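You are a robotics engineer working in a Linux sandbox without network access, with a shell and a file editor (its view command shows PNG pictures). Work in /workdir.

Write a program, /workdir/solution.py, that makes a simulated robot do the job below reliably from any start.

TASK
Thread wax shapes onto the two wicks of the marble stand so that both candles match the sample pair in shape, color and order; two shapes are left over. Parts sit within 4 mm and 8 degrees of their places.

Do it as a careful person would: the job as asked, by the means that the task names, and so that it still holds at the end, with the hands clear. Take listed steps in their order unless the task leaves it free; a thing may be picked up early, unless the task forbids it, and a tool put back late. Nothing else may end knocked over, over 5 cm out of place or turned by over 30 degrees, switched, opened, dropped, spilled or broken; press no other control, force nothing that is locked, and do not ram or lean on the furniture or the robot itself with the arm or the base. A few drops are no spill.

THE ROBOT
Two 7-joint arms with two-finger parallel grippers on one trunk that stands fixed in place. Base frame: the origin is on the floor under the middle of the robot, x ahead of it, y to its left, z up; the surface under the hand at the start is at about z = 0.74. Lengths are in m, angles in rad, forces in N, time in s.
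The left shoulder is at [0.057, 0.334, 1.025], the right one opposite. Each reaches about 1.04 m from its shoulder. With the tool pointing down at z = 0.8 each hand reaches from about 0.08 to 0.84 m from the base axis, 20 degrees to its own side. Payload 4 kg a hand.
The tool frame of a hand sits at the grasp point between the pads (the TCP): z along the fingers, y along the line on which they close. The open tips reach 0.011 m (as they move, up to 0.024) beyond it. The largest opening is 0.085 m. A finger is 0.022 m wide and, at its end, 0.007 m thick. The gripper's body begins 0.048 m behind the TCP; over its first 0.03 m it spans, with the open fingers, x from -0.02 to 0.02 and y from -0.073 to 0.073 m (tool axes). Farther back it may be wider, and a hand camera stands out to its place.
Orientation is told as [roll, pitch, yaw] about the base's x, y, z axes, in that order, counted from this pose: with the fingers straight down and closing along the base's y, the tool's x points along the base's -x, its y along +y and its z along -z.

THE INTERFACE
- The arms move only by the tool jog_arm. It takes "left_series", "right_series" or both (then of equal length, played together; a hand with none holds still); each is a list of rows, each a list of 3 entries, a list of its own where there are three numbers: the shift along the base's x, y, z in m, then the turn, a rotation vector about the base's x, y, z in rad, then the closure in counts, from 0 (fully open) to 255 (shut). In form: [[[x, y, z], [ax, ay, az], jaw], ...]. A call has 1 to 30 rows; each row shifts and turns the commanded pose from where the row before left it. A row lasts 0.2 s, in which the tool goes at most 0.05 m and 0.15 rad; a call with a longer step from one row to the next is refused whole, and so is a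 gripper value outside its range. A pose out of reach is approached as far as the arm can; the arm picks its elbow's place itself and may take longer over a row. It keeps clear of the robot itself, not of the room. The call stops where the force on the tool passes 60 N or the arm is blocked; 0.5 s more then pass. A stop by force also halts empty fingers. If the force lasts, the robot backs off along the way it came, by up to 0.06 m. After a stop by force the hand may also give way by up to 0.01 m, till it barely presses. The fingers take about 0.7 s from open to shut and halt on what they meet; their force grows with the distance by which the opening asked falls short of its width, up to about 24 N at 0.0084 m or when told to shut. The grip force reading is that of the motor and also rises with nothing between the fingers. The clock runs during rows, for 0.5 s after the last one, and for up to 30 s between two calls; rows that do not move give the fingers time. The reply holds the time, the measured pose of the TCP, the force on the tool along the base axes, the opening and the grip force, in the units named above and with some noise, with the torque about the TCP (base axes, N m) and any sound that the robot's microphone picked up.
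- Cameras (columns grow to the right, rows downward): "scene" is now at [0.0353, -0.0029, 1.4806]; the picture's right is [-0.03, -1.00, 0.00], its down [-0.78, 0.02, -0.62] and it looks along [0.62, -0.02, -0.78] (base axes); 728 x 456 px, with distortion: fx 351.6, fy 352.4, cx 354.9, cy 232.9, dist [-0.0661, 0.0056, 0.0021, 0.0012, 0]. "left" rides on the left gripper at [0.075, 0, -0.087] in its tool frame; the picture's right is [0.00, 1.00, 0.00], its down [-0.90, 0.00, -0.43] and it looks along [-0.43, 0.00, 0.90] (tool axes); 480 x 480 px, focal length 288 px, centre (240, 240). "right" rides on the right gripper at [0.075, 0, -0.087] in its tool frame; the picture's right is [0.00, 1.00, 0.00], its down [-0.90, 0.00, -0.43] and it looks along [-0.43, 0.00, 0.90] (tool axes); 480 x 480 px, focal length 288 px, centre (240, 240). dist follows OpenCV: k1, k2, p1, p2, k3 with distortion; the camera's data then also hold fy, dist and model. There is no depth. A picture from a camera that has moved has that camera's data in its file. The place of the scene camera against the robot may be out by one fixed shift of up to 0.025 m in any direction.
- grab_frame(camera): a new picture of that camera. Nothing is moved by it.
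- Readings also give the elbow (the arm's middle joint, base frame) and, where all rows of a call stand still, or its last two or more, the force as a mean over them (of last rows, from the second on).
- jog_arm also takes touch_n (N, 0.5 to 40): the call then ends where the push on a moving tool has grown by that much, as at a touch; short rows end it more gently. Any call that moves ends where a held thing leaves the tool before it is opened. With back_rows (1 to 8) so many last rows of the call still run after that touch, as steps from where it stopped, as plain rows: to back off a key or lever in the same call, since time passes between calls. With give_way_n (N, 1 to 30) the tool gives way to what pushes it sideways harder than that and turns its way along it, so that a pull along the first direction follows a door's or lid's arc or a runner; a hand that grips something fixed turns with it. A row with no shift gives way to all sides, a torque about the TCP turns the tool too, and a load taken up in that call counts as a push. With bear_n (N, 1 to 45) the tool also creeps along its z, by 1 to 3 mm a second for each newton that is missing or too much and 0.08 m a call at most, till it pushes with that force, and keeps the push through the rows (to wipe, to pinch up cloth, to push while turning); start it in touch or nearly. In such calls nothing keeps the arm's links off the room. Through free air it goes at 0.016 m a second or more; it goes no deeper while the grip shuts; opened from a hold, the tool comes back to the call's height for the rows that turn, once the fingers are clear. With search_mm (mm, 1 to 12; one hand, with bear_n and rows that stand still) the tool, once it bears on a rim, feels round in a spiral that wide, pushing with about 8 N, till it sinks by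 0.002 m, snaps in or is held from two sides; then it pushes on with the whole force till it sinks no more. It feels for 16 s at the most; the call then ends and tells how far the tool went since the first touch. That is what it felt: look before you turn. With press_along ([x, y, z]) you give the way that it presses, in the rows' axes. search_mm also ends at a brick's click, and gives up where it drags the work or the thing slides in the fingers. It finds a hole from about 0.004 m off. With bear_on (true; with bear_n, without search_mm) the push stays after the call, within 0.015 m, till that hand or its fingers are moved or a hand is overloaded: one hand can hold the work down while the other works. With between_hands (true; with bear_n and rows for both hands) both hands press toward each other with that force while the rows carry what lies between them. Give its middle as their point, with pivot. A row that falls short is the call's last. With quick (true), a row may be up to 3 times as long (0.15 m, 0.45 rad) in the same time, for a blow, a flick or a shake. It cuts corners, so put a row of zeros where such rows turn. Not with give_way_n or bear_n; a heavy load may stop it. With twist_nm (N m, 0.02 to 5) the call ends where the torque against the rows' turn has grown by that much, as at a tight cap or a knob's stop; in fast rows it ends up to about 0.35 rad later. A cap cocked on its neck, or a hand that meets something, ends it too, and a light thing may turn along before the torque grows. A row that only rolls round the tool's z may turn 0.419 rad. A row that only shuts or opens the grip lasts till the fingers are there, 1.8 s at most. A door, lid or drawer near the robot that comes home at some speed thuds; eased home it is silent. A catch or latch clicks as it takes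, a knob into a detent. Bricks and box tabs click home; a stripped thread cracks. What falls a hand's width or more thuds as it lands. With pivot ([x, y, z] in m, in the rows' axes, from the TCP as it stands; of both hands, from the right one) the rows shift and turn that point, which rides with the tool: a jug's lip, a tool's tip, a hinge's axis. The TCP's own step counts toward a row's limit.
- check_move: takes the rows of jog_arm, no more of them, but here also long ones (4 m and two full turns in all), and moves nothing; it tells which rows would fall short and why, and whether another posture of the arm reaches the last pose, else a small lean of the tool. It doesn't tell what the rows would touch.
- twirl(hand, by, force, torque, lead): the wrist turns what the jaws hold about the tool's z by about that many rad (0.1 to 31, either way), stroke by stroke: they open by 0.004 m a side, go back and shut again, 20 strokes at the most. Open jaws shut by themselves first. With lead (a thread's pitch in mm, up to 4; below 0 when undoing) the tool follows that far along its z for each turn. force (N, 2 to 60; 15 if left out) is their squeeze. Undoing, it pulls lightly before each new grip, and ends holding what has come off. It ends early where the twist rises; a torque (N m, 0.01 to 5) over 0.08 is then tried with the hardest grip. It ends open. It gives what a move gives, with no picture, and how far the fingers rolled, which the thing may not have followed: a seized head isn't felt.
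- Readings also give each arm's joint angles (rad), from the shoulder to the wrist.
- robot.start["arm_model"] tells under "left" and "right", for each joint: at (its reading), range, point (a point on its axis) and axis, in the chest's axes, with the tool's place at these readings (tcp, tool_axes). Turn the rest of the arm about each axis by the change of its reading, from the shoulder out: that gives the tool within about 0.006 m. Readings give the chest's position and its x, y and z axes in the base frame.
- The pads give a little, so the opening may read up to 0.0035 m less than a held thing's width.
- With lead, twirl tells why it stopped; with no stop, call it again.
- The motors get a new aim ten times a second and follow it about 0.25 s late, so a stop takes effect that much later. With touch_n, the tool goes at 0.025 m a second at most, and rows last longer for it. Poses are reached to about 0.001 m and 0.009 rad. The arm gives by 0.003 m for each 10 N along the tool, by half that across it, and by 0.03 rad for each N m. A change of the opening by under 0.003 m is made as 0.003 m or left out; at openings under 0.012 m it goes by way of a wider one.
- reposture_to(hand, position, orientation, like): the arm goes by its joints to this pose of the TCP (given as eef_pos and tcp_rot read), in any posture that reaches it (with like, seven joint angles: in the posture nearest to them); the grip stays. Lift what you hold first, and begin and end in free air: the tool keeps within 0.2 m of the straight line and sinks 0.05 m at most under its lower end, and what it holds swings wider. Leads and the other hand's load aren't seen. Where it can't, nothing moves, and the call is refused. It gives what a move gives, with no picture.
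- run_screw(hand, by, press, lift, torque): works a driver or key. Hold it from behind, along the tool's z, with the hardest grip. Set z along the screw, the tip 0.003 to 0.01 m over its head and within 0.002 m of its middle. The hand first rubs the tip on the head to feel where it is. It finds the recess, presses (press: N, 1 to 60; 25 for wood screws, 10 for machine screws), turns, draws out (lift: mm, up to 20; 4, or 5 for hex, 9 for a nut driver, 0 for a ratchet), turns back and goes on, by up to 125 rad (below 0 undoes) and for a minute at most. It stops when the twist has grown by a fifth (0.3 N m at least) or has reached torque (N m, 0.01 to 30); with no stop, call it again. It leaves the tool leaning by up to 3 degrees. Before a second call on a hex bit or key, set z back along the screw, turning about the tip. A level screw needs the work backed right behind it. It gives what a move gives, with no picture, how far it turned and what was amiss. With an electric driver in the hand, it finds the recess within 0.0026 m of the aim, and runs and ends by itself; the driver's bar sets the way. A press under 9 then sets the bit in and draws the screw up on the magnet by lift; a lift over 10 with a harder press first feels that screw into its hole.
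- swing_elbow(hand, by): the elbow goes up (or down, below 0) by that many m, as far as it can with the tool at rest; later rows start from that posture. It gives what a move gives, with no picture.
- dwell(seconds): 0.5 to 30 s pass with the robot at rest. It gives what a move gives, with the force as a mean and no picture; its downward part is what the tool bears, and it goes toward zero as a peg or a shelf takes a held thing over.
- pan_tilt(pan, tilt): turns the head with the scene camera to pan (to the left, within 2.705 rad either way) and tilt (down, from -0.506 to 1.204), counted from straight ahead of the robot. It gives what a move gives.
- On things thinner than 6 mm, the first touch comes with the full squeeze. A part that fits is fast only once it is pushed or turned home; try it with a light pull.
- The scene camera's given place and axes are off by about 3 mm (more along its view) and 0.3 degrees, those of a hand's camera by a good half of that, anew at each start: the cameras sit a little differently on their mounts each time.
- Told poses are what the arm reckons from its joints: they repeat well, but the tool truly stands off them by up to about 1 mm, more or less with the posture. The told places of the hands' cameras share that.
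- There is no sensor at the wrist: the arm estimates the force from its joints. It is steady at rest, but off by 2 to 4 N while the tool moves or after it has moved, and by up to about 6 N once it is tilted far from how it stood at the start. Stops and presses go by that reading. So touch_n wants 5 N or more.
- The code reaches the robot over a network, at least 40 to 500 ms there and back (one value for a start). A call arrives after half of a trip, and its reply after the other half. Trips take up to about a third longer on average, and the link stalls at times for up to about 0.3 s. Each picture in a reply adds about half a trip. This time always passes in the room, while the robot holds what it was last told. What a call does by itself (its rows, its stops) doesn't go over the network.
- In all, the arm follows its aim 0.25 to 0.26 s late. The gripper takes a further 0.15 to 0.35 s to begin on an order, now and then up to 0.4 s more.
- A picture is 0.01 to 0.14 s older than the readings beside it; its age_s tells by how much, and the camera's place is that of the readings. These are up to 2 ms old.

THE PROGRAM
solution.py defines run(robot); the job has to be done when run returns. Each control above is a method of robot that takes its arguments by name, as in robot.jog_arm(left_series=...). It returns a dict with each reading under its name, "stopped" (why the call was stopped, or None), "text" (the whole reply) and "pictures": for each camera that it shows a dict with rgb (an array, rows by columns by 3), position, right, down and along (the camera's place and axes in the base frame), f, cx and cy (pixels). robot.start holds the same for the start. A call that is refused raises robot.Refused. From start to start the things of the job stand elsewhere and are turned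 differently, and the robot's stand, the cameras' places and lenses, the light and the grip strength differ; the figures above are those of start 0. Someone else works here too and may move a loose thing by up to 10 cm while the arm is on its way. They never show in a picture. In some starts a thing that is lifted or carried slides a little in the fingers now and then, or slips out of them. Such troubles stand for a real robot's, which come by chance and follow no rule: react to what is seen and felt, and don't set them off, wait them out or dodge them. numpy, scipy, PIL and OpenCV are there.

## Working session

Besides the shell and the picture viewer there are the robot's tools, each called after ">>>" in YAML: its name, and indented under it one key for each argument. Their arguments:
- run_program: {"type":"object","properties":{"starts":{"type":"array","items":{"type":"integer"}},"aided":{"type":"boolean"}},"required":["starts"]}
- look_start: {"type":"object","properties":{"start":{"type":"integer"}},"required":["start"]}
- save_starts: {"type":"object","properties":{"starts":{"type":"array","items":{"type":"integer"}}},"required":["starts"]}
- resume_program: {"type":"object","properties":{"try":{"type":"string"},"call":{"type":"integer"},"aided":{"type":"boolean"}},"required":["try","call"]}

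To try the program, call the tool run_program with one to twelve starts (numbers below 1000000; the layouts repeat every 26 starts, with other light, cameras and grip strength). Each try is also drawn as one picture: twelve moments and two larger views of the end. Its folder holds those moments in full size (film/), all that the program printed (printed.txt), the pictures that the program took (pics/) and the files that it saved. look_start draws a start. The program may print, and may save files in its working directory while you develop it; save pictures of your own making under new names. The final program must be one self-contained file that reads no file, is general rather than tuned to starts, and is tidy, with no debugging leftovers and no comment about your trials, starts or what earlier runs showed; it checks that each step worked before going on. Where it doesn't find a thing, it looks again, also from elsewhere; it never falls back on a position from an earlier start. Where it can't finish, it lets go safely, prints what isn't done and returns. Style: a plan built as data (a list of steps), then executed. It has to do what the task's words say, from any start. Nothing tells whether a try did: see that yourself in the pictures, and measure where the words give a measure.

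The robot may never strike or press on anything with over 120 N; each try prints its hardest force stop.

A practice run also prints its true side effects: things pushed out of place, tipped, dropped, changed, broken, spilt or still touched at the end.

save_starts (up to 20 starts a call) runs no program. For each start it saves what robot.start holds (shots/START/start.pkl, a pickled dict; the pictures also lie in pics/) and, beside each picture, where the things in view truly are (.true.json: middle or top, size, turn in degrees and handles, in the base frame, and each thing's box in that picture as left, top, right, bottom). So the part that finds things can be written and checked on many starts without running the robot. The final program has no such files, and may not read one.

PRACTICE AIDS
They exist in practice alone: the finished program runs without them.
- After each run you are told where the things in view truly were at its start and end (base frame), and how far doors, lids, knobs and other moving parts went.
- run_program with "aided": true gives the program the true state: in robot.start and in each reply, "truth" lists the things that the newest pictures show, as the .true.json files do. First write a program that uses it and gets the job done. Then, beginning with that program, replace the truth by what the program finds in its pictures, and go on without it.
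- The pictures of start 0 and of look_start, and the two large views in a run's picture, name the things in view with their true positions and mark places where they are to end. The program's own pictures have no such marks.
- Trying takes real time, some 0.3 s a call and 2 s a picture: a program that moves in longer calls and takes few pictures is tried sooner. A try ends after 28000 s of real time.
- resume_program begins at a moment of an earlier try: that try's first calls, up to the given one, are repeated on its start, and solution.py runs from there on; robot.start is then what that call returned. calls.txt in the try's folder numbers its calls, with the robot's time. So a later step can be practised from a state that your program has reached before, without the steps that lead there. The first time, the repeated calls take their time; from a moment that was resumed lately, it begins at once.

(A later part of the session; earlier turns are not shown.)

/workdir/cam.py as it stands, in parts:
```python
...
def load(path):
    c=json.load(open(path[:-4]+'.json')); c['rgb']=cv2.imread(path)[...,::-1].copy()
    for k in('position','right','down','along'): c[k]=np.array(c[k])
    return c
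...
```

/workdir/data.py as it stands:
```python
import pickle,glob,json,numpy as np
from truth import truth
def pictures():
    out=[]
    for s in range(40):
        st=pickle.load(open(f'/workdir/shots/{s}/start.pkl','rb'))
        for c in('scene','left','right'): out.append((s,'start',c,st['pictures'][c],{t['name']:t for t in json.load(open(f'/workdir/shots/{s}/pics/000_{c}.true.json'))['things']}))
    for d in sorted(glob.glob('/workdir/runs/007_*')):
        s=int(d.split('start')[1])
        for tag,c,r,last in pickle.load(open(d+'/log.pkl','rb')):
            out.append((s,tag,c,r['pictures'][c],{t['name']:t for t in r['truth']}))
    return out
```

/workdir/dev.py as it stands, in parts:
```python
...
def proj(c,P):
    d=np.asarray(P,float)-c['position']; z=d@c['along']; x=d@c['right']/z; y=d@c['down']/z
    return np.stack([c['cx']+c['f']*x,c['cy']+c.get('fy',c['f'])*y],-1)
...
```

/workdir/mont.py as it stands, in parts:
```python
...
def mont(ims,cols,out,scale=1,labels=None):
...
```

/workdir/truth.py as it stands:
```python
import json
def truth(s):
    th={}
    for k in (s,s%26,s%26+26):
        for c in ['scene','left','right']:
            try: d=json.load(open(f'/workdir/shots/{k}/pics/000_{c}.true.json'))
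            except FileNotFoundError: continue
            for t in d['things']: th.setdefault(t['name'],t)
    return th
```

View /workdir/v/a.png

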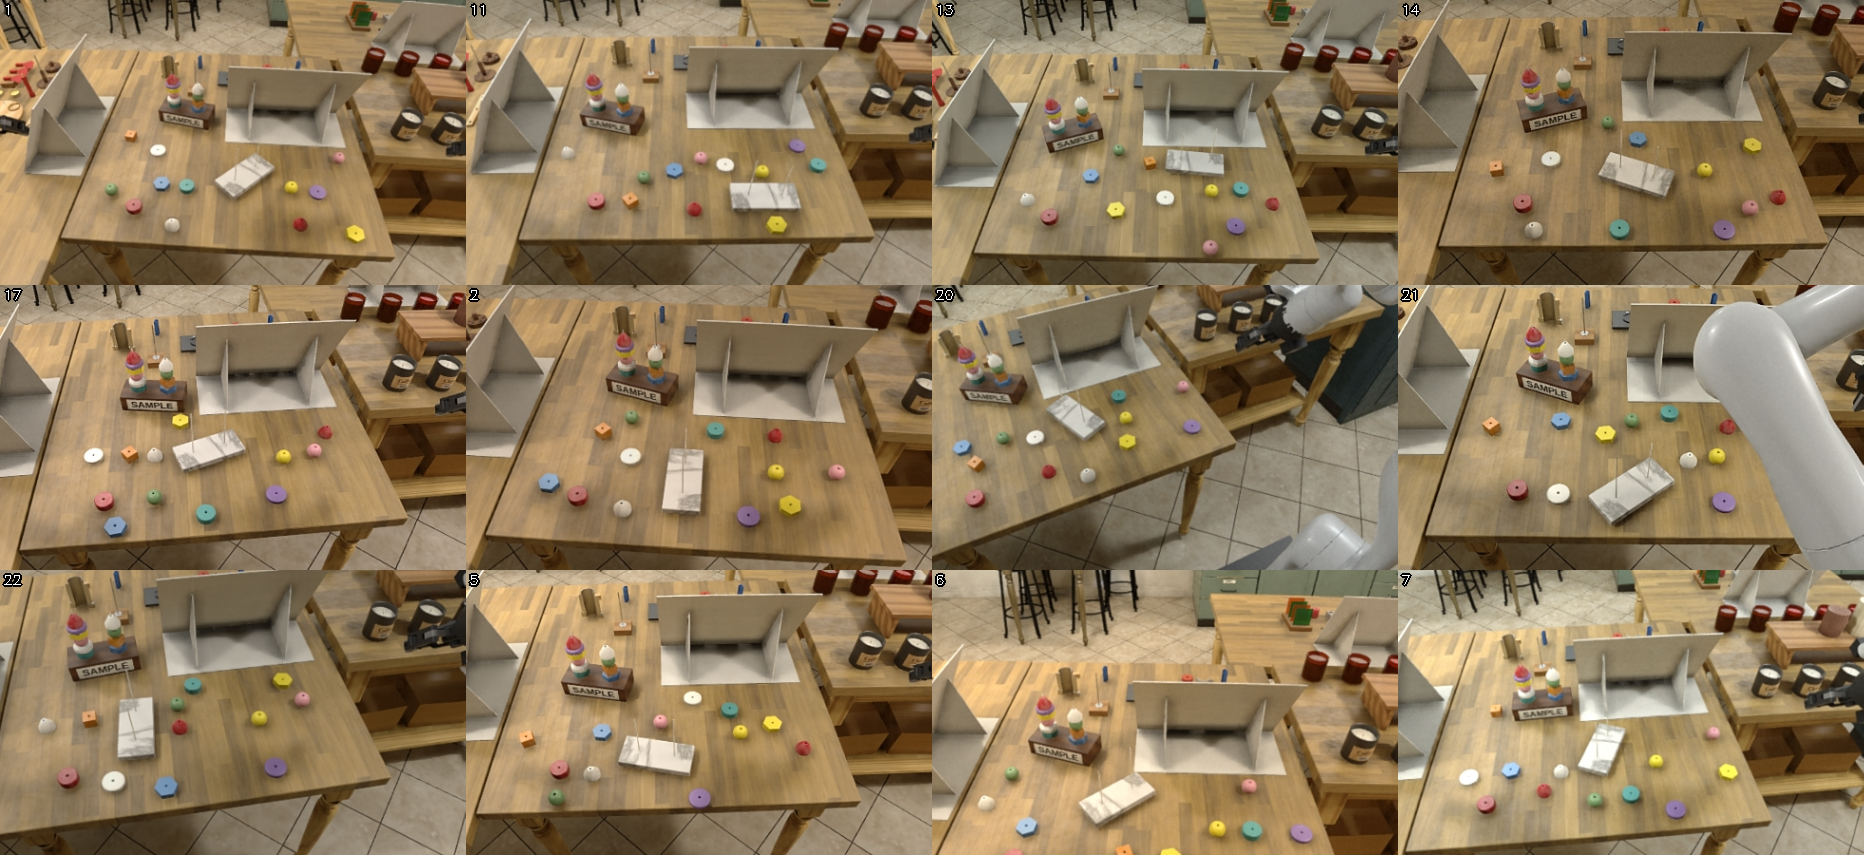

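View /workdir/v/b.png

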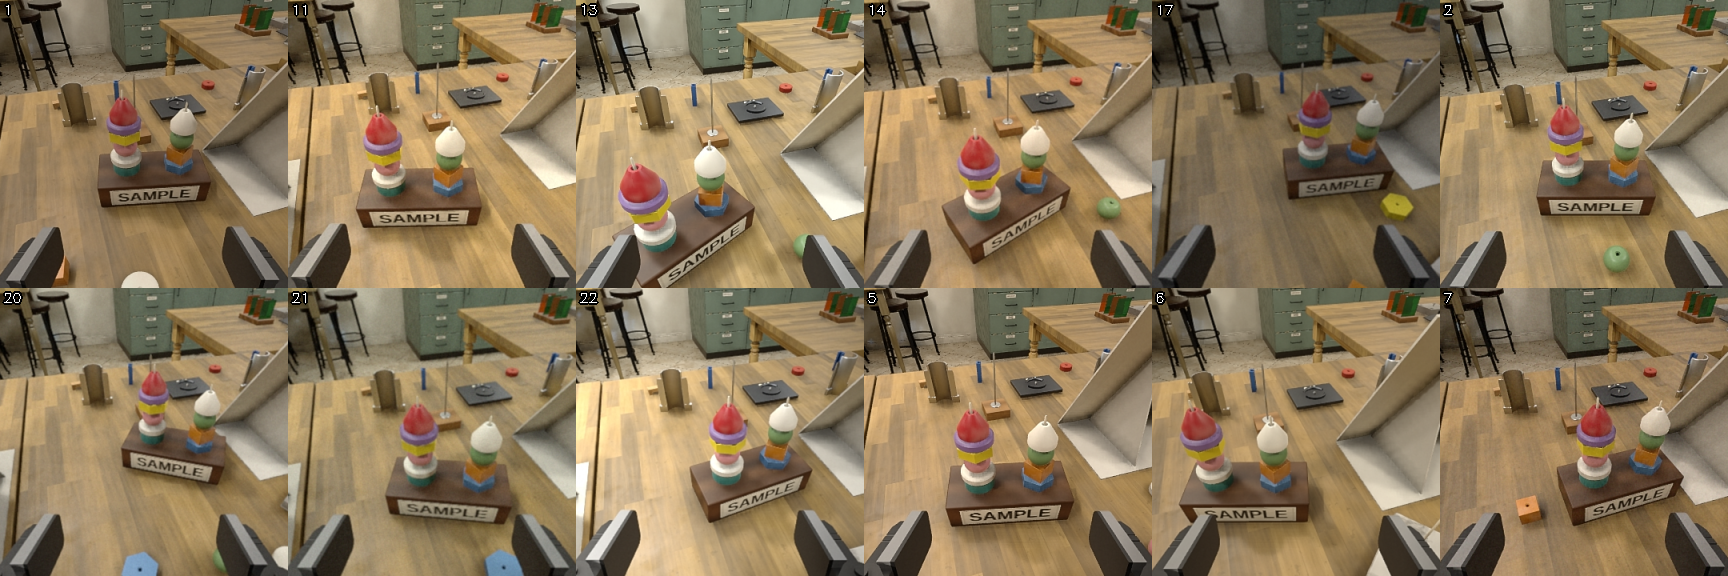

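```bash
cd /workdir; cat > colstat.py <<'E'
from data import *;from cam import proj;import cv2
D=pictures()
# scene camera error
E=[]
for s,tag,c,p,T in D:
    if c!='scene': continue
    e=[]
    for n,t in T.items():
        if 'ball' in n and 'box' in t:
            b=t['box']; 
            if abs((b[2]-b[0])-(b[3]-b[1]))<2: e.append(np.array([(b[0]+b[2])/2,(b[1]+b[3])/2])-proj(p,t['centre']))
    if e: E.append(np.median(e,0))
E=np.array(E);print('scene px err',E.mean(0),E.std(0),np.abs(E).max(0))
S={}
W=[]
rng=np.random.default_rng(0)
for s,tag,c,p,T in D:
    if tag=='sample' or (tag=='start' and c=='scene'): continue
    im=p['rgb'].astype(np.float32)+4
    G=np.stack(np.meshgrid(np.arange(.45,.8,.005),np.arange(-.4,.4,.005),[.74]),-1).reshape(-1,3)
    uv=np.round(proj(p,G)).astype(int); ok=(uv>=0).all(1)&(uv[:,0]<im.shape[1])&(uv[:,1]<(im.shape[0] if c=='scene' else 280))
    if ok.sum()<500: continue
    L=np.log(im); w=L[uv[ok,1],uv[ok,0]]; ref=np.median(w,0); W.append((ref,c))
    F=lambda x:np.stack([x[...,0]-x[...,1],x[...,1]-x[...,2],x.mean(-1)],-1)
    S.setdefault('wood',[]).append(F(w-ref)[rng.integers(0,len(w),300)])
    for n,t in T.items():
        if 'wax' not in n or 'box' not in t: continue
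        b=t['box']; cc=proj(p,t['centre'])
        if c!='scene' and (b[3]>280 or b[0]<2 or b[1]<2 or b[2]>478): continue
        Y,X=np.mgrid[b[1]:b[3],b[0]:b[2]]
        r=np.hypot((X+.5-(b[0]+b[2])/2)/(b[2]-b[0])*2,(Y+.5-(b[1]+b[3])/2)/(b[3]-b[1])*2)
        m=(r<.7)&(r>.0)
        x=L[Y[m],X[m]]-ref
        S.setdefault(n,[]).append(F(x)[rng.integers(0,len(x),60)])
R=np.array([w[0] for w in W]);print('ref',np.exp(np.percentile(R,[0,50,100],axis=0)),'rg',np.percentile(R[:,0]-R[:,1],[0,5,50,95,100]),'gb',np.percentile(R[:,1]-R[:,2],[0,5,50,95,100]))
img=np.full((900,1000,3),255,np.uint8)
col=dict(blue=(200,120,60),green=(60,160,60),orange=(0,130,255),pink=(180,150,255),purple=(200,80,150),red=(0,0,220),teal=(150,150,0),white=(120,120,120),yellow=(0,210,230),wood=(20,60,100))
for n,v in S.items():
    x=np.concatenate(v); med=np.array([np.median(a,0) for a in v])
    print(f'{n:20s}',len(v),np.round(np.percentile(x,[5,50,95],axis=0).T,2).tolist(),'sd of medians',np.round(med.std(0),2))
    for a in x: cv2.circle(img,(int(450+a[0]*300),int(600-a[1]*300)),1,col[n.split()[0]] if n!='red wax drum' else (0,0,120),-1)
cv2.imwrite('v/a.png',img)
E
python colstat.py
```

```text
scene px err [0.66865722 1.85578914] [3.16388206 2.91444885] [5.84749597 8.29022968]
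ref [[118.00001117 100.9999893   74.00000994]
 [162.99996727 137.49909881  96.99998714]
 [205.99998398 177.00001992 128.00000171]] rg [0.10610628 0.12551563 0.16939878 0.20542791 0.30861521] gb [0.23747349 0.27948732 0.34464574 0.39037802 0.42488337]
wood                 164 [[-0.13, 0.0, 0.05], [-0.28, -0.01, 0.14], [-0.37, 0.0, 0.43]] sd of medians [0.01 0.01 0.01]
red wax cone         42 [[0.51, 0.75, 1.16], [-0.33, -0.21, -0.08], [-1.03, -0.49, -0.18]] sd of medians [0.1  0.03 0.11]
white wax cone       37 [[-0.14, -0.11, -0.08], [-0.27, -0.23, -0.17], [0.05, 0.36, 0.57]] sd of medians [0.01 0.02 0.08]
red wax drum         41 [[0.29, 0.41, 0.68], [-0.33, -0.29, -0.25], [-0.25, 0.02, 0.16]] sd of medians [0.06 0.02 0.07]
purple wax disc      33 [[-0.02, 0.02, 0.05], [-0.66, -0.6, -0.55], [0.01, 0.14, 0.27]] sd of medians [0.01 0.03 0.06]
blue wax hexagon     22 [[-0.43, -0.39, -0.34], [-0.55, -0.51, -0.47], [-0.05, 0.17, 0.31]] sd of medians [0.03 0.02 0.08]
green wax ball       20 [[-0.35, -0.31, -0.28], [-0.09, 0.01, 0.18], [-0.45, -0.04, 0.22]] sd of medians [0.01 0.03 0.09]
yellow wax hexagon   23 [[-0.09, -0.07, -0.04], [0.39, 0.62, 0.89], [-0.16, 0.16, 0.31]] sd of medians [0.02 0.14 0.08]
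yellow wax ball      17 [[-0.07, -0.05, -0.02], [0.47, 0.75, 1.25], [-0.43, 0.08, 0.29]] sd of medians [0.01 0.05 0.04]
pink wax ball        15 [[0.13, 0.18, 0.26], [-0.36, -0.33, -0.28], [-0.2, 0.26, 0.42]] sd of medians [0.01 0.02 0.06]
teal wax drum        21 [[-0.61, -0.57, -0.46], [-0.31, -0.28, -0.24], [-0.13, 0.06, 0.26]] sd of medians [0.05 0.02 0.08]
orange wax cube      11 [[0.1, 0.18, 0.38], [0.02, 0.24, 1.02], [-0.89, 0.08, 0.27]] sd of medians [0.03 0.12 0.1 ]
white wax disc       12 [[-0.19, -0.14, -0.12], [-0.32, -0.26, -0.22], [0.43, 0.57, 0.66]] sd of medians [0.02 0.03 0.07]
```

View /workdir/v/a.png

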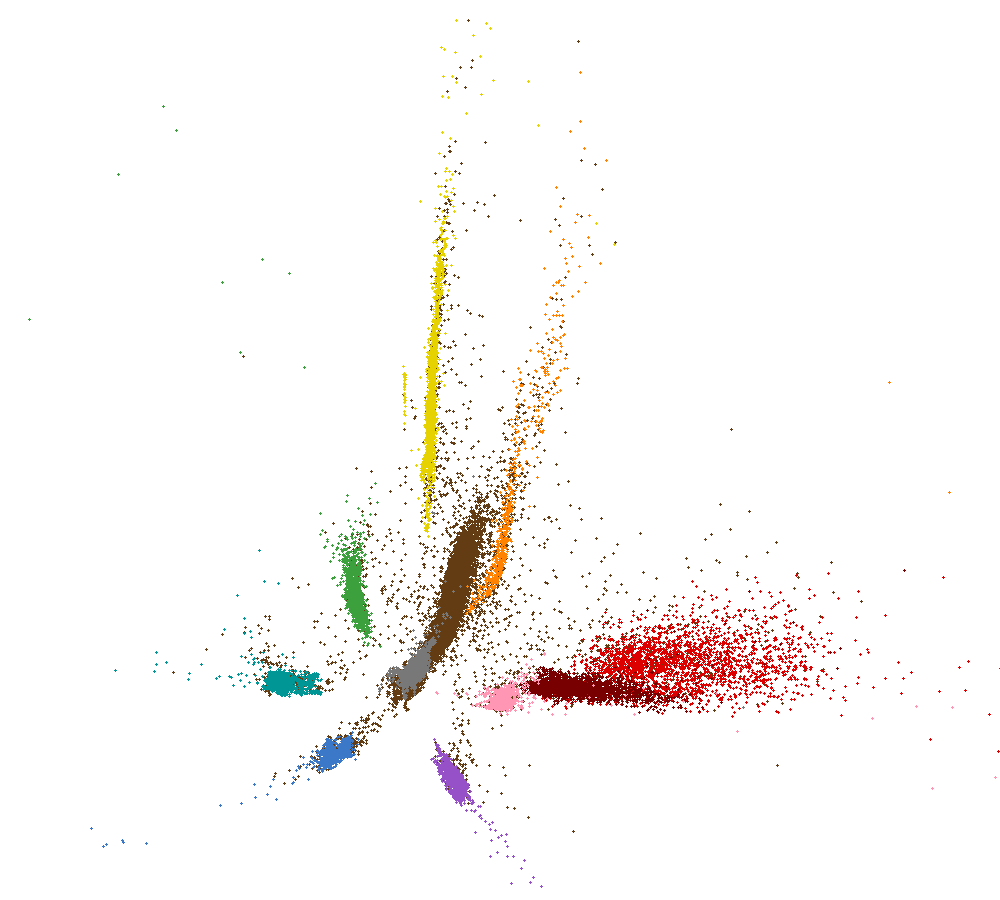

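```bash
mkdir -p /workdir/src; cd /workdir; cat > src/p0_head.py <<'E'
"""Thread wax shapes onto the two wicks of the marble stand so that they match the sample pair.

The hand works tilted, with its camera straight above the grasp point. The camera then looks down
the bore of the shape that it holds, and the wick passes in front of the gripper's body, so that a
shape can be guided down to its seat. Bore and wick are measured with the same camera, which
cancels the error of its mounting.
"""
import itertools
from dataclasses import dataclass, field, replace
from functools import cached_property

import cv2
import numpy as np
from scipy import ndimage
from scipy.spatial.transform import Rotation

TABLE = 0.74
UP = np.array([0.0, 0.0, 1.0])
ZONE = ((0.36, 1.08), (-0.62, 0.66))  # x and y range of the table that is searched


# ---------------------------------------------------------------- the things of the job

def heading_vector(angle):
    return np.array([np.cos(angle), np.sin(angle), 0.0])


def about_z(angle):
    return Rotation.from_euler("z", angle).as_matrix()


def wrap(angle, period=2 * np.pi):
    return (angle + period / 2) % period - period / 2


def at_height(point, z):
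    return np.array([point[0], point[1], z])


@dataclass(frozen=True)
class Form:
    """A body round a vertical bore. A form with flat sides has one of them facing its x axis."""
    name: str
    profile: tuple  # (radius, height) from the foot up
    sides: int = 0

    @property
    def height(self):
        return self.profile[-1][1]

    @property
    def radius(self):
        return max(r for r, _ in self.profile)

    @property
    def width(self):
        return 2 * self.radius * (np.cos(np.pi / self.sides) if self.sides else 1.0)

    @property
    def period(self):
        return 2 * np.pi / self.sides

    @cached_property
    def points(self):
        count = self.sides or 32
        turn = (np.arange(count) + 0.5) * 2 * np.pi / count
        return np.array([(r * np.cos(a), r * np.sin(a), z) for r, z in self.profile for a in turn])


DISC = Form("disc", ((0.0235, 0.0), (0.0255, 0.003), (0.0255, 0.010), (0.0235, 0.013)))
DRUM = Form("drum", ((0.0220, 0.0), (0.0230, 0.002), (0.0230, 0.018), (0.0220, 0.020)))
HEXAGON = Form("hexagon", ((0.026, 0.0), (0.026, 0.016)), sides=6)
CUBE = Form("cube", ((0.0226, 0.0), (0.0226, 0.026)), sides=4)
BALL = Form("ball", tuple((0.019 * np.sin(a), 0.016 * (1 - np.cos(a) / np.cos(0.25)))
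                          for a in np.linspace(0.25, np.pi - 0.25, 9)))
CONE = Form("cone", ((0.020, 0.0), (0.020, 0.004), (0.007, 0.030)))
KIT = (("teal", DRUM), ("red", DRUM), ("white", DISC), ("purple", DISC),
       ("yellow", HEXAGON), ("blue", HEXAGON), ("orange", CUBE), ("pink", BALL),
       ("green", BALL), ("yellow", BALL), ("red", CONE), ("white", CONE))
BORE_RADII = (0.0023, 0.004)  # the bore and the rim of its countersink

SLAB = (0.18, 0.085, 0.022)   # the marble stand
BLOCK = (0.19, 0.09, 0.05)    # the base of the sample pair
WICK_OFFSET = 0.045           # from the middle of either, along its length
WICK_RADIUS = 0.0015
WICK_LENGTHS = (0.117, 0.137)


def box_points(size):
    return np.array(list(itertools.product((-0.5, 0.5), (-0.5, 0.5), (0, 1)))) * size


def placed(points, position, yaw=0.0):
    return points @ about_z(yaw).T + position
E
cat > ov.py <<'E'
exec(open('src/p0_head.py').read())
from data import *;from cam import proj;from mont import mont
D=pictures();out=[]
seq=[[DRUM,DISC,BALL,HEXAGON,DISC,CONE],[HEXAGON,CUBE,BALL,CONE]]
for s,tag,c,p,T in D:
    if tag=='sample' and s in(5,14) and 'sample candle pair' in T:
        t=T['sample candle pair'];yaw=np.radians(t['yaw']);c0=at_height(t['centre'],TABLE)
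        uv=proj(p,c0+UP*.095);S=4;r=100
        M=np.array([[S,0,-(uv[0]-r)*S+S/2],[0,S,-(uv[1]-r)*S+S/2]],float)
        im=cv2.warpAffine(p['rgb'][...,::-1],M,(2*r*S,2*r*S),flags=cv2.INTER_CUBIC)
        def draw(P):
            q=(proj(p,P)-uv+r)*S;cv2.polylines(im,[cv2.convexHull(np.round(q).astype(np.int32))],True,(255,255,0),1)
        draw(placed(box_points(BLOCK),c0,yaw))
        for sg,fs in zip((-1,1),seq):
            z=.05
            for f in fs:
                draw(placed(f.points,c0+sg*.045*heading_vector(yaw)+UP*z,yaw+(np.pi/4 if f is CUBE else 0)));z+=f.height
        out.append(im)
mont(out[:2]+out[2:][:0],2,'v/a.png')
E
python ov.py
```

```text
(no output)
```

View /workdir/v/a.png

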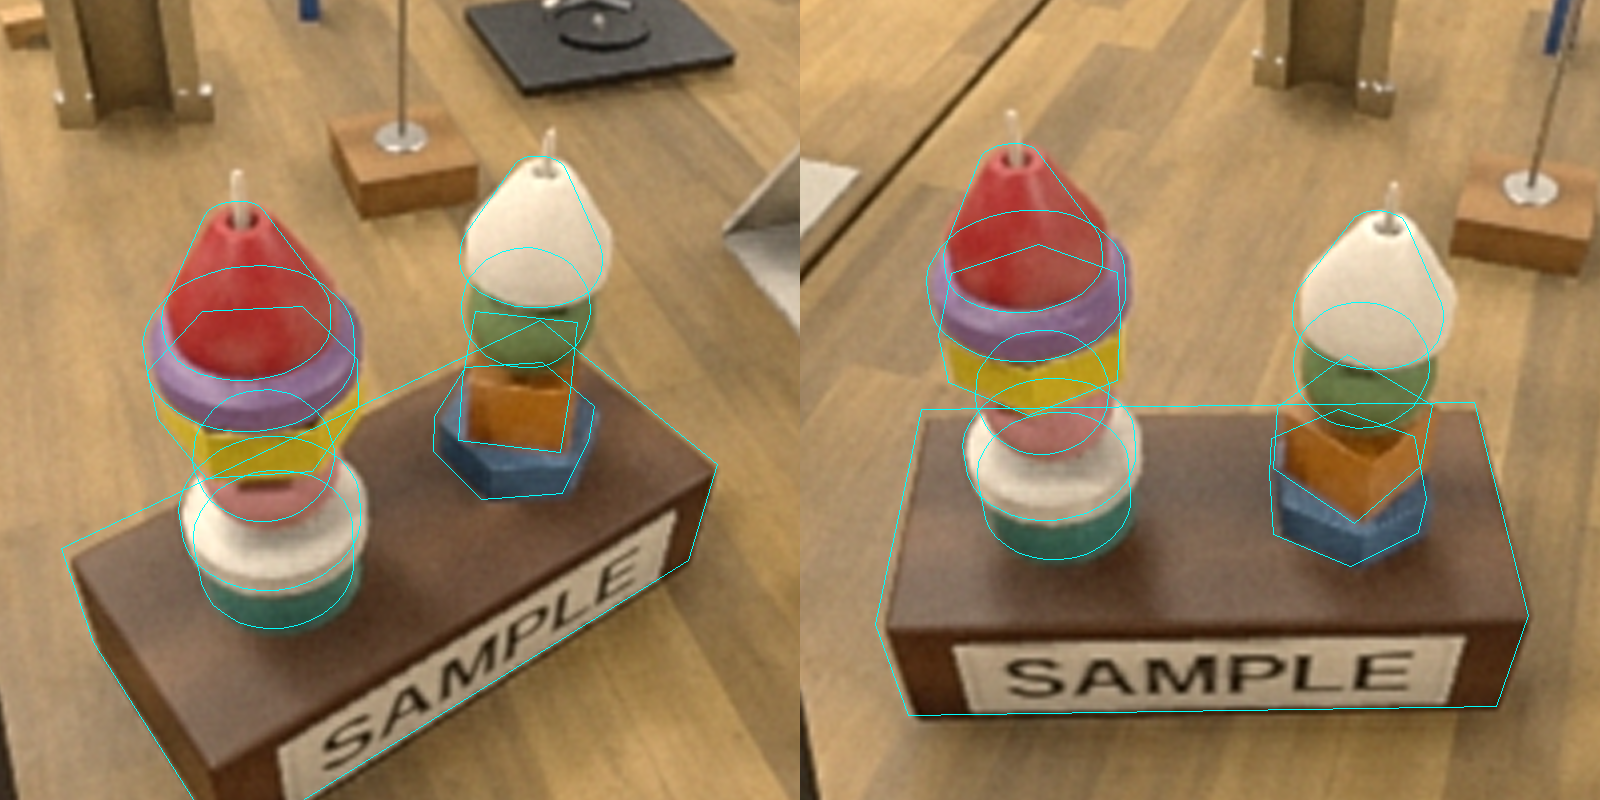

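```bash
cd /workdir; sed -i 's/(0.020, 0.004), (0.007, 0.030)/(0.020, 0.006), (0.007, 0.030)/; s/^BLOCK = (0.19, 0.09, 0.05)  /BLOCK = (0.186, 0.088, 0.05)/' src/p0_head.py
cat > src/p1_view.py <<'E'


# ---------------------------------------------------------------- pictures

# Shades of each colour against the table's wood: log red/green, log green/blue, log brightness.
PALETTE = {
    "wood": ((0, 0, 0),),
}
SHADE_SPREAD = np.array([0.03, 0.05, 0.16], np.float32)
COLOURS = tuple(PALETTE)
HIDDEN = -1
CELL = 0.002


def table_grid(z):
    x, y = np.meshgrid(np.arange(*ZONE[0], CELL), np.arange(*ZONE[1], CELL), indexing="ij")
    return np.stack([x, y, np.full_like(x, z)], -1)


def disc_kernel(radius):
    size = 2 * int(round(radius)) + 1
    return cv2.getStructuringElement(cv2.MORPH_ELLIPSE, (size, size))


def climb(score, start, steps, rounds=4):
    """Maximise score by pattern search; the steps are halved after each round."""
    point, steps = np.array(start, float), np.array(steps, float)
    best = score(point)
    for _ in range(rounds):
        for _ in range(12):
            trials = [point + sign * step for step in np.diag(steps)[steps > 0] for sign in (1, -1)]
            scores = [score(trial) for trial in trials]
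            if max(scores) <= best:
                break
            best, point = max(scores), trials[int(np.argmax(scores))]
        steps = steps / 2
    return point, best


class View:
    """A picture with its camera. The covers are convex bodies that hide parts of it."""

    def __init__(self, picture, covers=()):
        self.rgb = np.asarray(picture["rgb"], np.float32)
        self.position = np.asarray(picture["position"], float)
        self.axes = np.array([picture["right"], picture["down"], picture["along"]], float)
        self.focal = np.array([picture["f"], picture.get("fy", picture["f"])], float)
        self.centre = np.array([picture["cx"], picture["cy"]], float) - 0.5
        self.distortion = picture.get("dist", (0, 0, 0, 0, 0))
        self.size = self.rgb.shape[:2]
        self.covered = self.mask(*covers, grow=3)

    def project(self, points):
        local = (points - self.position) @ self.axes.T
        depth = np.maximum(local[..., 2], 1e-3)
        x, y = np.clip(local[..., 0] / depth, -9, 9), np.clip(local[..., 1] / depth, -9, 9)
        k1, k2, p1, p2, k3 = self.distortion
        r2 = np.minimum(x * x + y * y, 2.5)
        gain = 1 + r2 * (k1 + r2 * (k2 + r2 * k3))
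        bent = (x * gain + 2 * p1 * x * y + p2 * (r2 + 2 * x * x),
                y * gain + 2 * p2 * x * y + p1 * (r2 + 2 * y * y))
        return np.stack(bent, -1) * self.focal + self.centre

    def scale(self, point):
        """Pixels per metre at a point."""
        return self.focal[0] / ((point - self.position) @ self.axes[2])

    def hull(self, body):
        return cv2.convexHull(self.project(body).astype(np.float32))[:, 0]

    def mask(self, *bodies, grow=0):
        mask = np.zeros(self.size, np.uint8)
        for body in bodies:
            cv2.fillConvexPoly(mask, np.round(self.hull(body) * 8).astype(np.int32), 1, shift=3)
        return cv2.dilate(mask, disc_kernel(grow)) > 0

    def lookup(self, image, points, outside=0):
        """The values of an image of the picture's size where the points show in it."""
        u, v = np.moveaxis(np.round(self.project(points)).astype(int), -1, 0)
        inside = (u >= 0) & (u < self.size[1]) & (v >= 0) & (v < self.size[0])
        values = np.full(u.shape, outside, image.dtype)
        values[inside] = image[v[inside], u[inside]]
        return values

    @cached_property
    def shades(self):
        smooth = cv2.GaussianBlur(self.rgb, (0, 0), 0.6) + 1
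        red, green, blue = np.moveaxis(smooth, -1, 0)
        woody = ((red > 1.07 * green) & (red < 1.42 * green) & (green > 1.2 * blue)
                 & (green < 1.75 * blue) & (green > 35) & ~self.covered)
        on_table = woody & self.mask(table_grid(TABLE)[::10, ::10].reshape(-1, 3))
        chosen = next((m for m in (on_table, woody) if m.sum() > 500), ~self.covered)
        logs = np.log(smooth / np.median(smooth[chosen], axis=0) + 0.1) - np.log(1.1)
        return np.dstack([-np.diff(logs), logs.mean(-1)]).astype(np.float32)

    @cached_property
    def labels(self):
        """For each pixel its colour's index in COLOURS, or HIDDEN."""
        scaled = self.shades / SHADE_SPREAD
        gaps = [np.min([np.square(scaled - np.float32(shade) / SHADE_SPREAD).sum(-1)
                        for shade in shades], axis=0) for shades in PALETTE.values()]
        return np.where(self.covered, HIDDEN, np.argmin(gaps, axis=0)).astype(np.int8)

    def evidence(self, colour, doubtful=()):
        """+1 where the picture has this colour, -1 where it has another, 0 where it can't tell."""
        votes = np.where(self.labels == COLOURS.index(colour), 1, -1).astype(np.float32)
        votes[np.isin(self.labels, [HIDDEN] + [COLOURS.index(c) for c in doubtful])] = 0
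        return votes

    def window(self, image, body, grow=0):
        """The values of an image inside the outline of a convex body; 0 off the picture."""
        hull = self.hull(body)
        low = np.floor(hull.min(0)).astype(int) - grow - 1
        high = np.ceil(hull.max(0)).astype(int) + grow + 2
        if np.max(high - low) > 1000:
            return np.zeros(1)
        mask = np.zeros((high - low)[::-1], np.uint8)
        cv2.fillConvexPoly(mask, np.round((hull - low) * 8).astype(np.int32), 1, shift=3)
        mask = cv2.dilate(mask, disc_kernel(grow)) if grow else mask
        shift = np.float32([[1, 0, -low[0]], [0, 1, -low[1]]])
        return cv2.warpAffine(image, shift, mask.shape[::-1], flags=cv2.INTER_NEAREST)[mask > 0]

    @cached_property
    def edges(self):
        """Edge strength times the cosine and sine of twice the edge's direction."""
        logs = np.log(cv2.GaussianBlur(self.rgb, (0, 0), 0.7) + 0.15 * self.rgb.mean() + 1)
        gx, gy = cv2.Sobel(logs, cv2.CV_32F, 1, 0) / 8, cv2.Sobel(logs, cv2.CV_32F, 0, 1) / 8
        power = (gx * gx + gy * gy).mean(-1)
        gain = 1 / (power + 0.012 ** 2) ** 0.75
        return np.dstack([(gx * gx - gy * gy).mean(-1) * gain, (2 * gx * gy).mean(-1) * gain])

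    def edge_strength(self, pixels, directions):
        """How strongly edges run along the directions at the pixels; 0 where these are covered."""
        where = [pixels[..., 1], pixels[..., 0]]
        twice = 2 * np.arctan2(directions[..., 1], directions[..., 0])
        cosine, sine = (ndimage.map_coordinates(self.edges[..., i], where, order=1) for i in (0, 1))
        covered = ndimage.map_coordinates(self.covered, where, order=0)
        return np.where(covered, 0.0, -cosine * np.cos(twice) - sine * np.sin(twice))

    def outline_strength(self, body, count=96):
        hull = self.hull(body)
        loop = np.vstack([hull, hull[:1]])
        way = np.r_[0, np.cumsum(np.linalg.norm(np.diff(loop, axis=0), axis=1))]
        marks = np.linspace(0, way[-1], count, endpoint=False)
        pixels = np.stack([np.interp(marks, way, loop[:, i]) for i in (0, 1)], -1)
        return self.edge_strength(pixels, np.roll(pixels, -1, 0) - np.roll(pixels, 1, 0)).mean()
E
cat > src/p3_hand.py <<'E'


# ---------------------------------------------------------------- the hand and its reach

SIDES = {"left": 1, "right": -1}
OPEN = 0.085
TILT = np.radians(38)       # puts the hand's camera straight above the lowest corner of the fingers
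AHEAD = 0.005               # of the TCP lies that corner, and with it the bore of a held shape
CAMERA = np.array([0.075, 0.0, -0.087])
FINGERS_DOWN = np.diag([-1.0, 1.0, -1.0])


def tool_axes(heading, tilt=TILT):
    """The fingers lean from straight down toward the heading, the camera is on top."""
    s, c = np.sin(tilt), np.cos(tilt)
    return about_z(heading) @ np.array([[c, 0, s], [0, -1, 0], [s, 0, -c]])


def finger_reach(opening):
    """How far the finger tips lie beyond the TCP; they swing on links as the jaws shut."""
    return np.sqrt(0.0571 ** 2 - (opening / 2 - 0.0049) ** 2) - 0.032


def tip_depth(opening, tilt=TILT):
    """How far the lowest corner of the fingers lies under the TCP."""
    return finger_reach(opening) * np.cos(tilt) + 0.011 * abs(np.sin(tilt))


def hand_covers(opening):
    """The parts of the gripper that its camera sees, as convex bodies in the tool frame."""
    half, tip = opening / 2, finger_reach(opening)
    pad = [(x, half + y, z) for x in (-0.011, 0.011) for y in (0, 0.009) for z in (tip, tip - 0.04)]
    links = [(x, half + y, tip + z) for x in (-0.014, 0.02)
             for y, z in ((0.004, -0.03), (0.004, -0.075), (0.012, -0.016), (0.03, -0.028),
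                          (0.055, -0.06), (0.055, -0.08))]
    palm = [(x, y, z) for x in (-0.04, 0.04) for y in (-0.06, 0.06) for z in (-0.068, -0.08)]
    palm += [(x, y, -0.048) for x in (-0.018, 0.018) for y in (-0.06, 0.06)]
    fingers = [np.array(part) * (1, side, 1) for part in (pad, links) for side in (1, -1)]
    return fingers + [np.array(palm)]
E
cat > lib.py <<'E'
import os,glob
def load_src(*names):
    src=''.join(open(f).read() for f in sorted(glob.glob('/workdir/src/p*.py')) if not names or any(n in f for n in names))
    import types,sys
    m=types.ModuleType('sol'); sys.modules['sol']=m
    open('/tmp/sol_src.py','w').write(src)
    exec(compile(src,'/tmp/sol_src.py','exec'),m.__dict__)
    return m
S=load_src()
globals().update({k:v for k,v in S.__dict__.items() if not k.startswith('__')})
import pickle
np.set_printoptions(precision=4,suppress=True,linewidth=200)
def hand_view(pic,last,side,opening=None):
    p=np.array(last[side+'_eef_pos']);R=Rotation.from_euler('xyz',last[side+'_tcp_rot']).as_matrix()@FINGERS_DOWN
    return View(pic,[c@R.T+p for c in hand_covers(last[side+'_grip_width'])])
FORM={f.name:f for _,f in KIT}
def true_body(t):
    n=t['name']
    c=np.array(t['centre']);yaw=np.radians(t['yaw'])
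    if 'wax' in n:
        f=FORM[n.split()[-1]]
        return placed(f.points,c-UP*f.height/2,yaw+(np.pi/4 if f is CUBE else 0))
    if 'marble' in n: return placed(box_points(SLAB),at_height(c,TABLE),yaw)
    if 'sample' in n: return placed(box_points(BLOCK),at_height(c,TABLE),yaw)
E
python -c "
from lib import *;from mont import mont
log=pickle.load(open('runs/006_start0/log.pkl','rb'))+pickle.load(open('runs/007_start2/log.pkl','rb'))
out=[]
for i in (1,11,14,48):
    tag,c,r,last=log[i];v=hand_view(r['pictures'][c],last,c)
    im=v.rgb[...,::-1].astype(np.uint8).copy(); cs,_=cv2.findContours(v.covered.astype(np.uint8),cv2.RETR_LIST,cv2.CHAIN_APPROX_NONE);cv2.drawContours(im,cs,-1,(0,255,0),1);out.append(im)
mont(out,4,'v/a.png')
"
```

```text
(no output)
```

View /workdir/v/a.png

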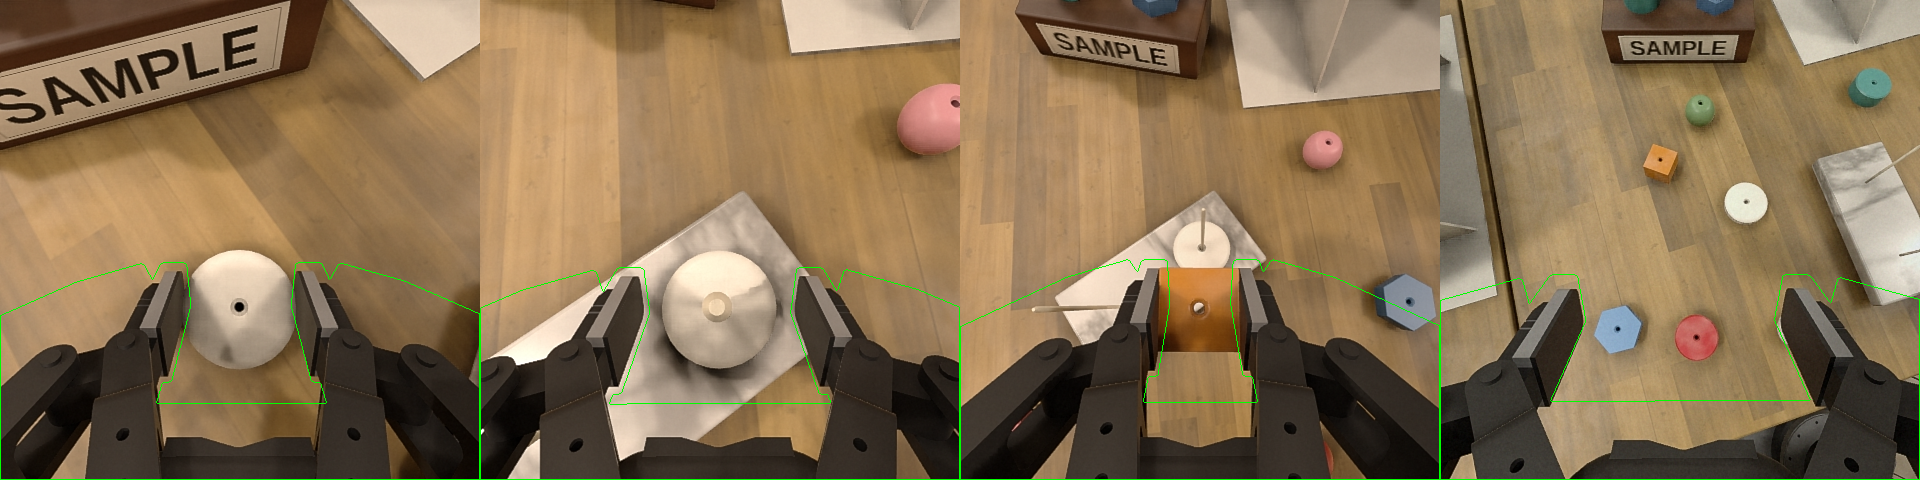

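```bash
cd /workdir; python - <<'E'
s=open('src/p3_hand.py').read()
s=s.replace("for x in (-0.014, 0.02)","for x in (-0.012, 0.016)").replace("(0.012, -0.016), (0.03, -0.028),\n                          (0.055, -0.06), (0.055, -0.08))","(0.012, -0.02), (0.028, -0.036),\n                          (0.05, -0.068), (0.05, -0.08))").replace("for z in (-0.068, -0.08)]","for z in (-0.076, -0.08)]")
open('src/p3_hand.py','w').write(s)
E
cat > samples.py <<'E'
from lib import *
rng=np.random.default_rng(0)
SEQ=[[('teal',DRUM),('white',DISC),('pink',BALL),('yellow',HEXAGON),('purple',DISC),('red',CONE)],[('blue',HEXAGON),('orange',CUBE),('green',BALL),('white',CONE)]]
def sample_bodies(t):
    yaw=np.radians(t['yaw']);c0=at_height(t['centre'],TABLE);out=[]
    for sg,fs in zip((-1,1),SEQ):
        z=.05
        for col,f in fs:
            out.append((col,placed(f.points,c0+sg*.045*heading_vector(yaw)+UP*z,yaw+(np.pi/4 if f is CUBE else 0))));z+=f.height
    return out
def label_image(v,T,scene=False):
    """name image, eroded"""
    lab=np.full(v.size,'',dtype='U8')
    zone=np.array([(x,y,TABLE) for x in np.linspace(.44,.79,8) for y in np.linspace(-.39,.41,8)])
    G=np.stack(np.meshgrid(np.arange(.44,.79,.01),np.arange(-.39,.41,.01),[TABLE]),-1).reshape(-1,3)
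    G=G[(G-v.position)@v.axes[2]>0.05]
    if len(G)>3: lab[v.mask(G)]='wood'
    items=[]
    for n,t in T.items():
        b=true_body(t)
        if b is None: continue
        if t.get('tilt',0)>8:
            items.append((b[:,2].mean(),'',placed(box_points((.06,.06,.06)),np.array(t['centre'])-UP*.03)));continue
        items.append((b[:,2].mean(),n.split()[0] if 'wax' in n else 'white' if 'marble' in n else 'brown',b))
        if 'sample' in n: items+=[(bb[:,2].mean(),c,bb) for c,bb in sample_bodies(t)]
        if 'marble' in n:
            for sg in(-1,1):
                w=at_height(t['centre'],.762)+sg*.045*heading_vector(np.radians(t['yaw']))
                items.append((1.0,'',placed(box_points((.002,.002,.137)),w)))
    for z,c,b in sorted(items,key=lambda i:i[0]):
        if ((b-v.position)@v.axes[2]).min()<0.02: continue
        k=2 if scene else int(np.clip(v.scale(b.mean(0))*0.003,2,7))
        m=v.mask(b); lab[v.mask(b,grow=k)]=''
        lab[cv2.erode(m.astype(np.uint8),disc_kernel(k))>0]=c
        if c not in('','brown') and len(b)>8 or c=='orange':
            top=b.mean(0);top[2]=b[:,2].max();lab[v.mask(placed(box_points((.009,.009,.0001)),top),grow=1)]=''
    fingers=cv2.erode(v.covered.astype(np.uint8),disc_kernel(30))>0
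    lab[v.covered]=''; lab[fingers&(v.rgb.max(-1)<70)]='dark'
    lab[(lab=='brown')&(v.shades[...,0]<-0.03)]=''
    return lab
def scene_fix(v,T):
    E=[]
    for n,t in T.items():
        if 'wax' in n and 'box' in t:
            b=t['box'];h=v.hull(true_body(t));E.append(np.array([(b[0]+b[2])/2-.5,(b[1]+b[3])/2-.5])-(h.min(0)+h.max(0))/2)
    v.centre=v.centre+np.median(E,0)
def collect(v,T,scene,out,group):
    if scene: scene_fix(v,T)
    lab=label_image(v,T,scene)
    for c in set(lab.ravel())-{''}:
        x=v.shades[lab==c]
        k=min(len(x),1500 if c=='wood' else 200)
        out.append((group,str(c),x[rng.choice(len(x),k,replace=False)]))
if __name__=='__main__':
    out=[]
    for d in sorted(glob.glob('runs/007_*'))+['runs/006_start0']:
        log=pickle.load(open(d+'/log.pkl','rb'));T={}
        if '007' in d:
            for tag,c,r,last in log: T.update({t['name']:t for t in r['truth'] if t['name'] not in T})
        for tag,c,r,last in log:
            if '006' in d:
                if c=='scene': continue
                T={t['name']:t for t in r['truth']}
            if d.endswith('t21') and c!='left': continue
            if c=='scene': collect(View(r['pictures'][c]),{**T,**{t['name']:t for t in r['truth']}},True,out,'scene')
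            else: collect(hand_view(r['pictures'][c],last,c),T,False,out,tag if '007' in d else 'close')
    pickle.dump(out,open('samples0.pkl','wb'))
E
python samples.py; cat > train.py <<'E'
from lib import *
from scipy.cluster.vq import kmeans2
import sys
out=sum([pickle.load(open(f,'rb')) for f in sorted(glob.glob('samples*.pkl'))],[])
K=dict(wood=7,white=5,dark=2,brown=3,red=4,pink=3,orange=4,yellow=3,green=2,teal=2,blue=2,purple=2)
rng=np.random.default_rng(0)
X={c:np.concatenate([x for g,cc,x in out if cc==c]) for c in K}
X={c:x[rng.choice(len(x),min(len(x),40000 if c=='wood' else 8000),replace=False)]/SHADE_SPREAD for c,x in X.items()}
P=np.concatenate([kmeans2(X[c].astype(float),K[c],minit='++',seed=1,iter=30)[0] for c in K]);P0=P.copy()
cls=np.concatenate([[i]*K[c] for i,c in enumerate(K)])
A=np.concatenate(list(X.values()));y=np.concatenate([[i]*len(X[c]) for i,c in enumerate(K)])
W=np.concatenate([[{'wood':4,'white':1.5,'dark':.3,'brown':.7}.get(c,1)/len(X[c])]*len(X[c]) for c in K]);W/=W.mean()
for it in range(600):  # generalised LVQ, tied to the cluster centres
    i=rng.integers(0,len(A),6000);a=A[i];d=((a[:,None]-P[None])**2).sum(-1);same=cls[None]==y[i][:,None]
    jp=np.where(same,d,1e9).argmin(1);jn=np.where(~same,d,1e9).argmin(1);dp=d[np.arange(len(a)),jp];dn=d[np.arange(len(a)),jn]
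    mu=(dp-dn)/(dp+dn+1);s=1/(1+np.exp(-4*mu));g=W[i]*s*(1-s)/(dp+dn+1)**2
    G=np.zeros_like(P);np.add.at(G,jp,(g*dn)[:,None]*(a-P[jp]));np.add.at(G,jn,-(g*dp)[:,None]*(a-P[jn]))
    P+=0.03*G-0.002*(P-P0)
P=np.round(P*SHADE_SPREAD,2)
pred=lambda x:cls[(((x[:,None]-P[None])/SHADE_SPREAD)**2).sum(-1).argmin(1)]
names=list(K)
for c in K:
    line=f'{c:7s}'
    for g in sorted({g for g,_,_ in out}):
        xs=[x for gg,cc,x in out if cc==c and gg==g]
        if xs: line+=f' {g} {np.mean(pred(np.concatenate(xs)[::5])==names.index(c)):.3f}'
    p=pred(X[c]*SHADE_SPREAD);print(line,{names[k]:round(float(np.mean(p==k)),3) for k in range(len(K)) if k!=names.index(c) and np.mean(p==k)>0.003})
import textwrap,re
txt='PALETTE = {\n'
for i,c in enumerate(K):
    Q=P[cls==i];Q=Q[np.argsort(-Q[:,2])];items=['(%.2f, %.2f, %.2f)'%tuple(q+0) for q in Q]
    head=f'    "{c}": (';rows=[', '.join(items[k:k+3]) for k in range(0,len(items),3)]
    txt+=head+(',\n'+' '*len(head)).join(rows)+'),\n'
txt+='}\n'
s=open('src/p1_view.py').read();s=re.sub(r'PALETTE = \{.*?\n\}\n',lambda m:txt.replace('-0.00','0.00'),s,flags=re.S);open('src/p1_view.py','w').write(s);print(txt)
E
python train.py
cat > labshow.py <<'E'
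from lib import *
CC=dict(wood=(110,150,180),white=(255,255,255),dark=(0,0,0),brown=(20,40,90),red=(0,0,255),pink=(200,150,255),orange=(0,130,255),yellow=(0,255,255),green=(0,180,0),teal=(160,160,0),blue=(255,80,0),purple=(200,0,160))
def labimg(v):
    return np.array([CC[c] for c in COLOURS]+[(70,70,70)],np.uint8)[v.labels]
def bgr(v): return np.ascontiguousarray(v.rgb[...,::-1].astype(np.uint8))
E
python -c "
from labshow import *;from mont import mont
out=[]
for d,i in (('007_start17',0),('007_start22',0),('007_start17',2),('007_start22',3),('007_start17',4),('006_start0',35)):
    tag,c,r,last=pickle.load(open(f'runs/{d}/log.pkl','rb'))[i];v=hand_view(r['pictures'][c],last,c) if c!='scene' else View(r['pictures'][c])
    out+=[bgr(v)[:,-600:][:,:480],labimg(v)[:,-600:][:,:480]]
mont(out,4,'v/a.png',0.9)
"
```

```text
wood    close 0.995 hover 0.989 sample 0.994 {'white': 0.005}
white   close 0.968 hover 0.967 sample 0.964 {'wood': 0.017, 'dark': 0.004, 'brown': 0.007}
dark    close 0.960 hover 0.983 sample 0.927 {'white': 0.021, 'brown': 0.011}
brown   close 0.913 hover 0.938 sample 0.927 {'wood': 0.016, 'white': 0.046}
red     close 1.000 hover 0.960 sample 0.966 {'pink': 0.018, 'orange': 0.004, 'purple': 0.014}
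pink    close 0.997 hover 0.980 sample 0.932 {'brown': 0.013}
orange  close 0.960 hover 0.933 sample 0.914 {'wood': 0.013, 'white': 0.004, 'brown': 0.035, 'blue': 0.008}
yellow  close 0.950 hover 0.969 sample 0.889 {'wood': 0.019, 'pink': 0.008, 'orange': 0.018, 'purple': 0.015}
green   close 0.994 hover 0.972 sample 0.921 {'wood': 0.012, 'white': 0.006, 'purple': 0.017}
teal    close 0.988 hover 0.938 sample 0.936 {'white': 0.019, 'dark': 0.007, 'brown': 0.004, 'green': 0.004, 'blue': 0.012}
blue    close 0.994 hover 0.968 sample 0.938 {'white': 0.008, 'dark': 0.016, 'brown': 0.011}
purple  close 0.745 hover 0.946 sample 0.820 {'wood': 0.03, 'brown': 0.046, 'pink': 0.004, 'yellow': 0.029}
PALETTE = {
    "wood": ((0.00, -0.02, 0.14), (-0.02, -0.08, 0.05), (0.01, 0.03, 0.02),
             (-0.01, -0.03, -0.05), (0.01, 0.03, -0.11), (0.02, 0.10, -0.16),
             (0.05, 0.18, -0.51)),
    "white": ((-0.12, -0.25, 0.54), (-0.11, -0.22, 0.31), (-0.10, -0.19, 0.08),
              (-0.07, -0.11, -0.30), (0.04, 0.13, -1.12)),
    "dark": ((-0.07, -0.19, -0.81), (0.02, -0.02, -1.60)),
    "brown": ((0.02, -0.15, -0.30), (0.11, 0.00, -0.70), (0.26, 0.24, -1.16)),
    "red": ((0.28, -0.35, 0.01), (0.44, -0.19, -0.20), (0.64, -0.17, -0.42),
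            (0.85, -0.17, -0.59)),
    "pink": ((0.17, -0.29, 0.27), (0.20, -0.25, 0.00), (0.22, -0.21, -0.20)),
    "orange": ((0.10, -0.03, 0.19), (0.17, 0.18, -0.07), (0.23, 0.42, -0.37),
               (0.31, 0.80, -0.65)),
    "yellow": ((-0.03, 0.31, 0.15), (-0.05, 0.66, 0.07), (-0.02, 1.09, -0.33)),
    "green": ((-0.27, 0.08, -0.06), (-0.22, 0.23, -0.52)),
    "teal": ((-0.50, -0.17, -0.33), (-0.22, -0.09, -0.88)),
    "blue": ((-0.21, -0.40, -0.25), (-0.35, -0.53, -0.30)),
    "purple": ((0.07, -0.52, -0.10), (0.00, 0.26, -0.36)),
}
numpy/_core/fromnumeric.py:3860: RuntimeWarning: Mean of empty slice.
  return _methods._mean(a, axis=axis, dtype=dtype,
numpy/_core/_methods.py:144: RuntimeWarning: invalid value encountered in scalar divide
  ret = ret.dtype.type(ret / rcount)
/tmp/sol_src.py:168: RuntimeWarning: invalid value encountered in cast
  cv2.fillConvexPoly(mask, np.round(self.hull(body) * 8).astype(np.int32), 1, shift=3)
```

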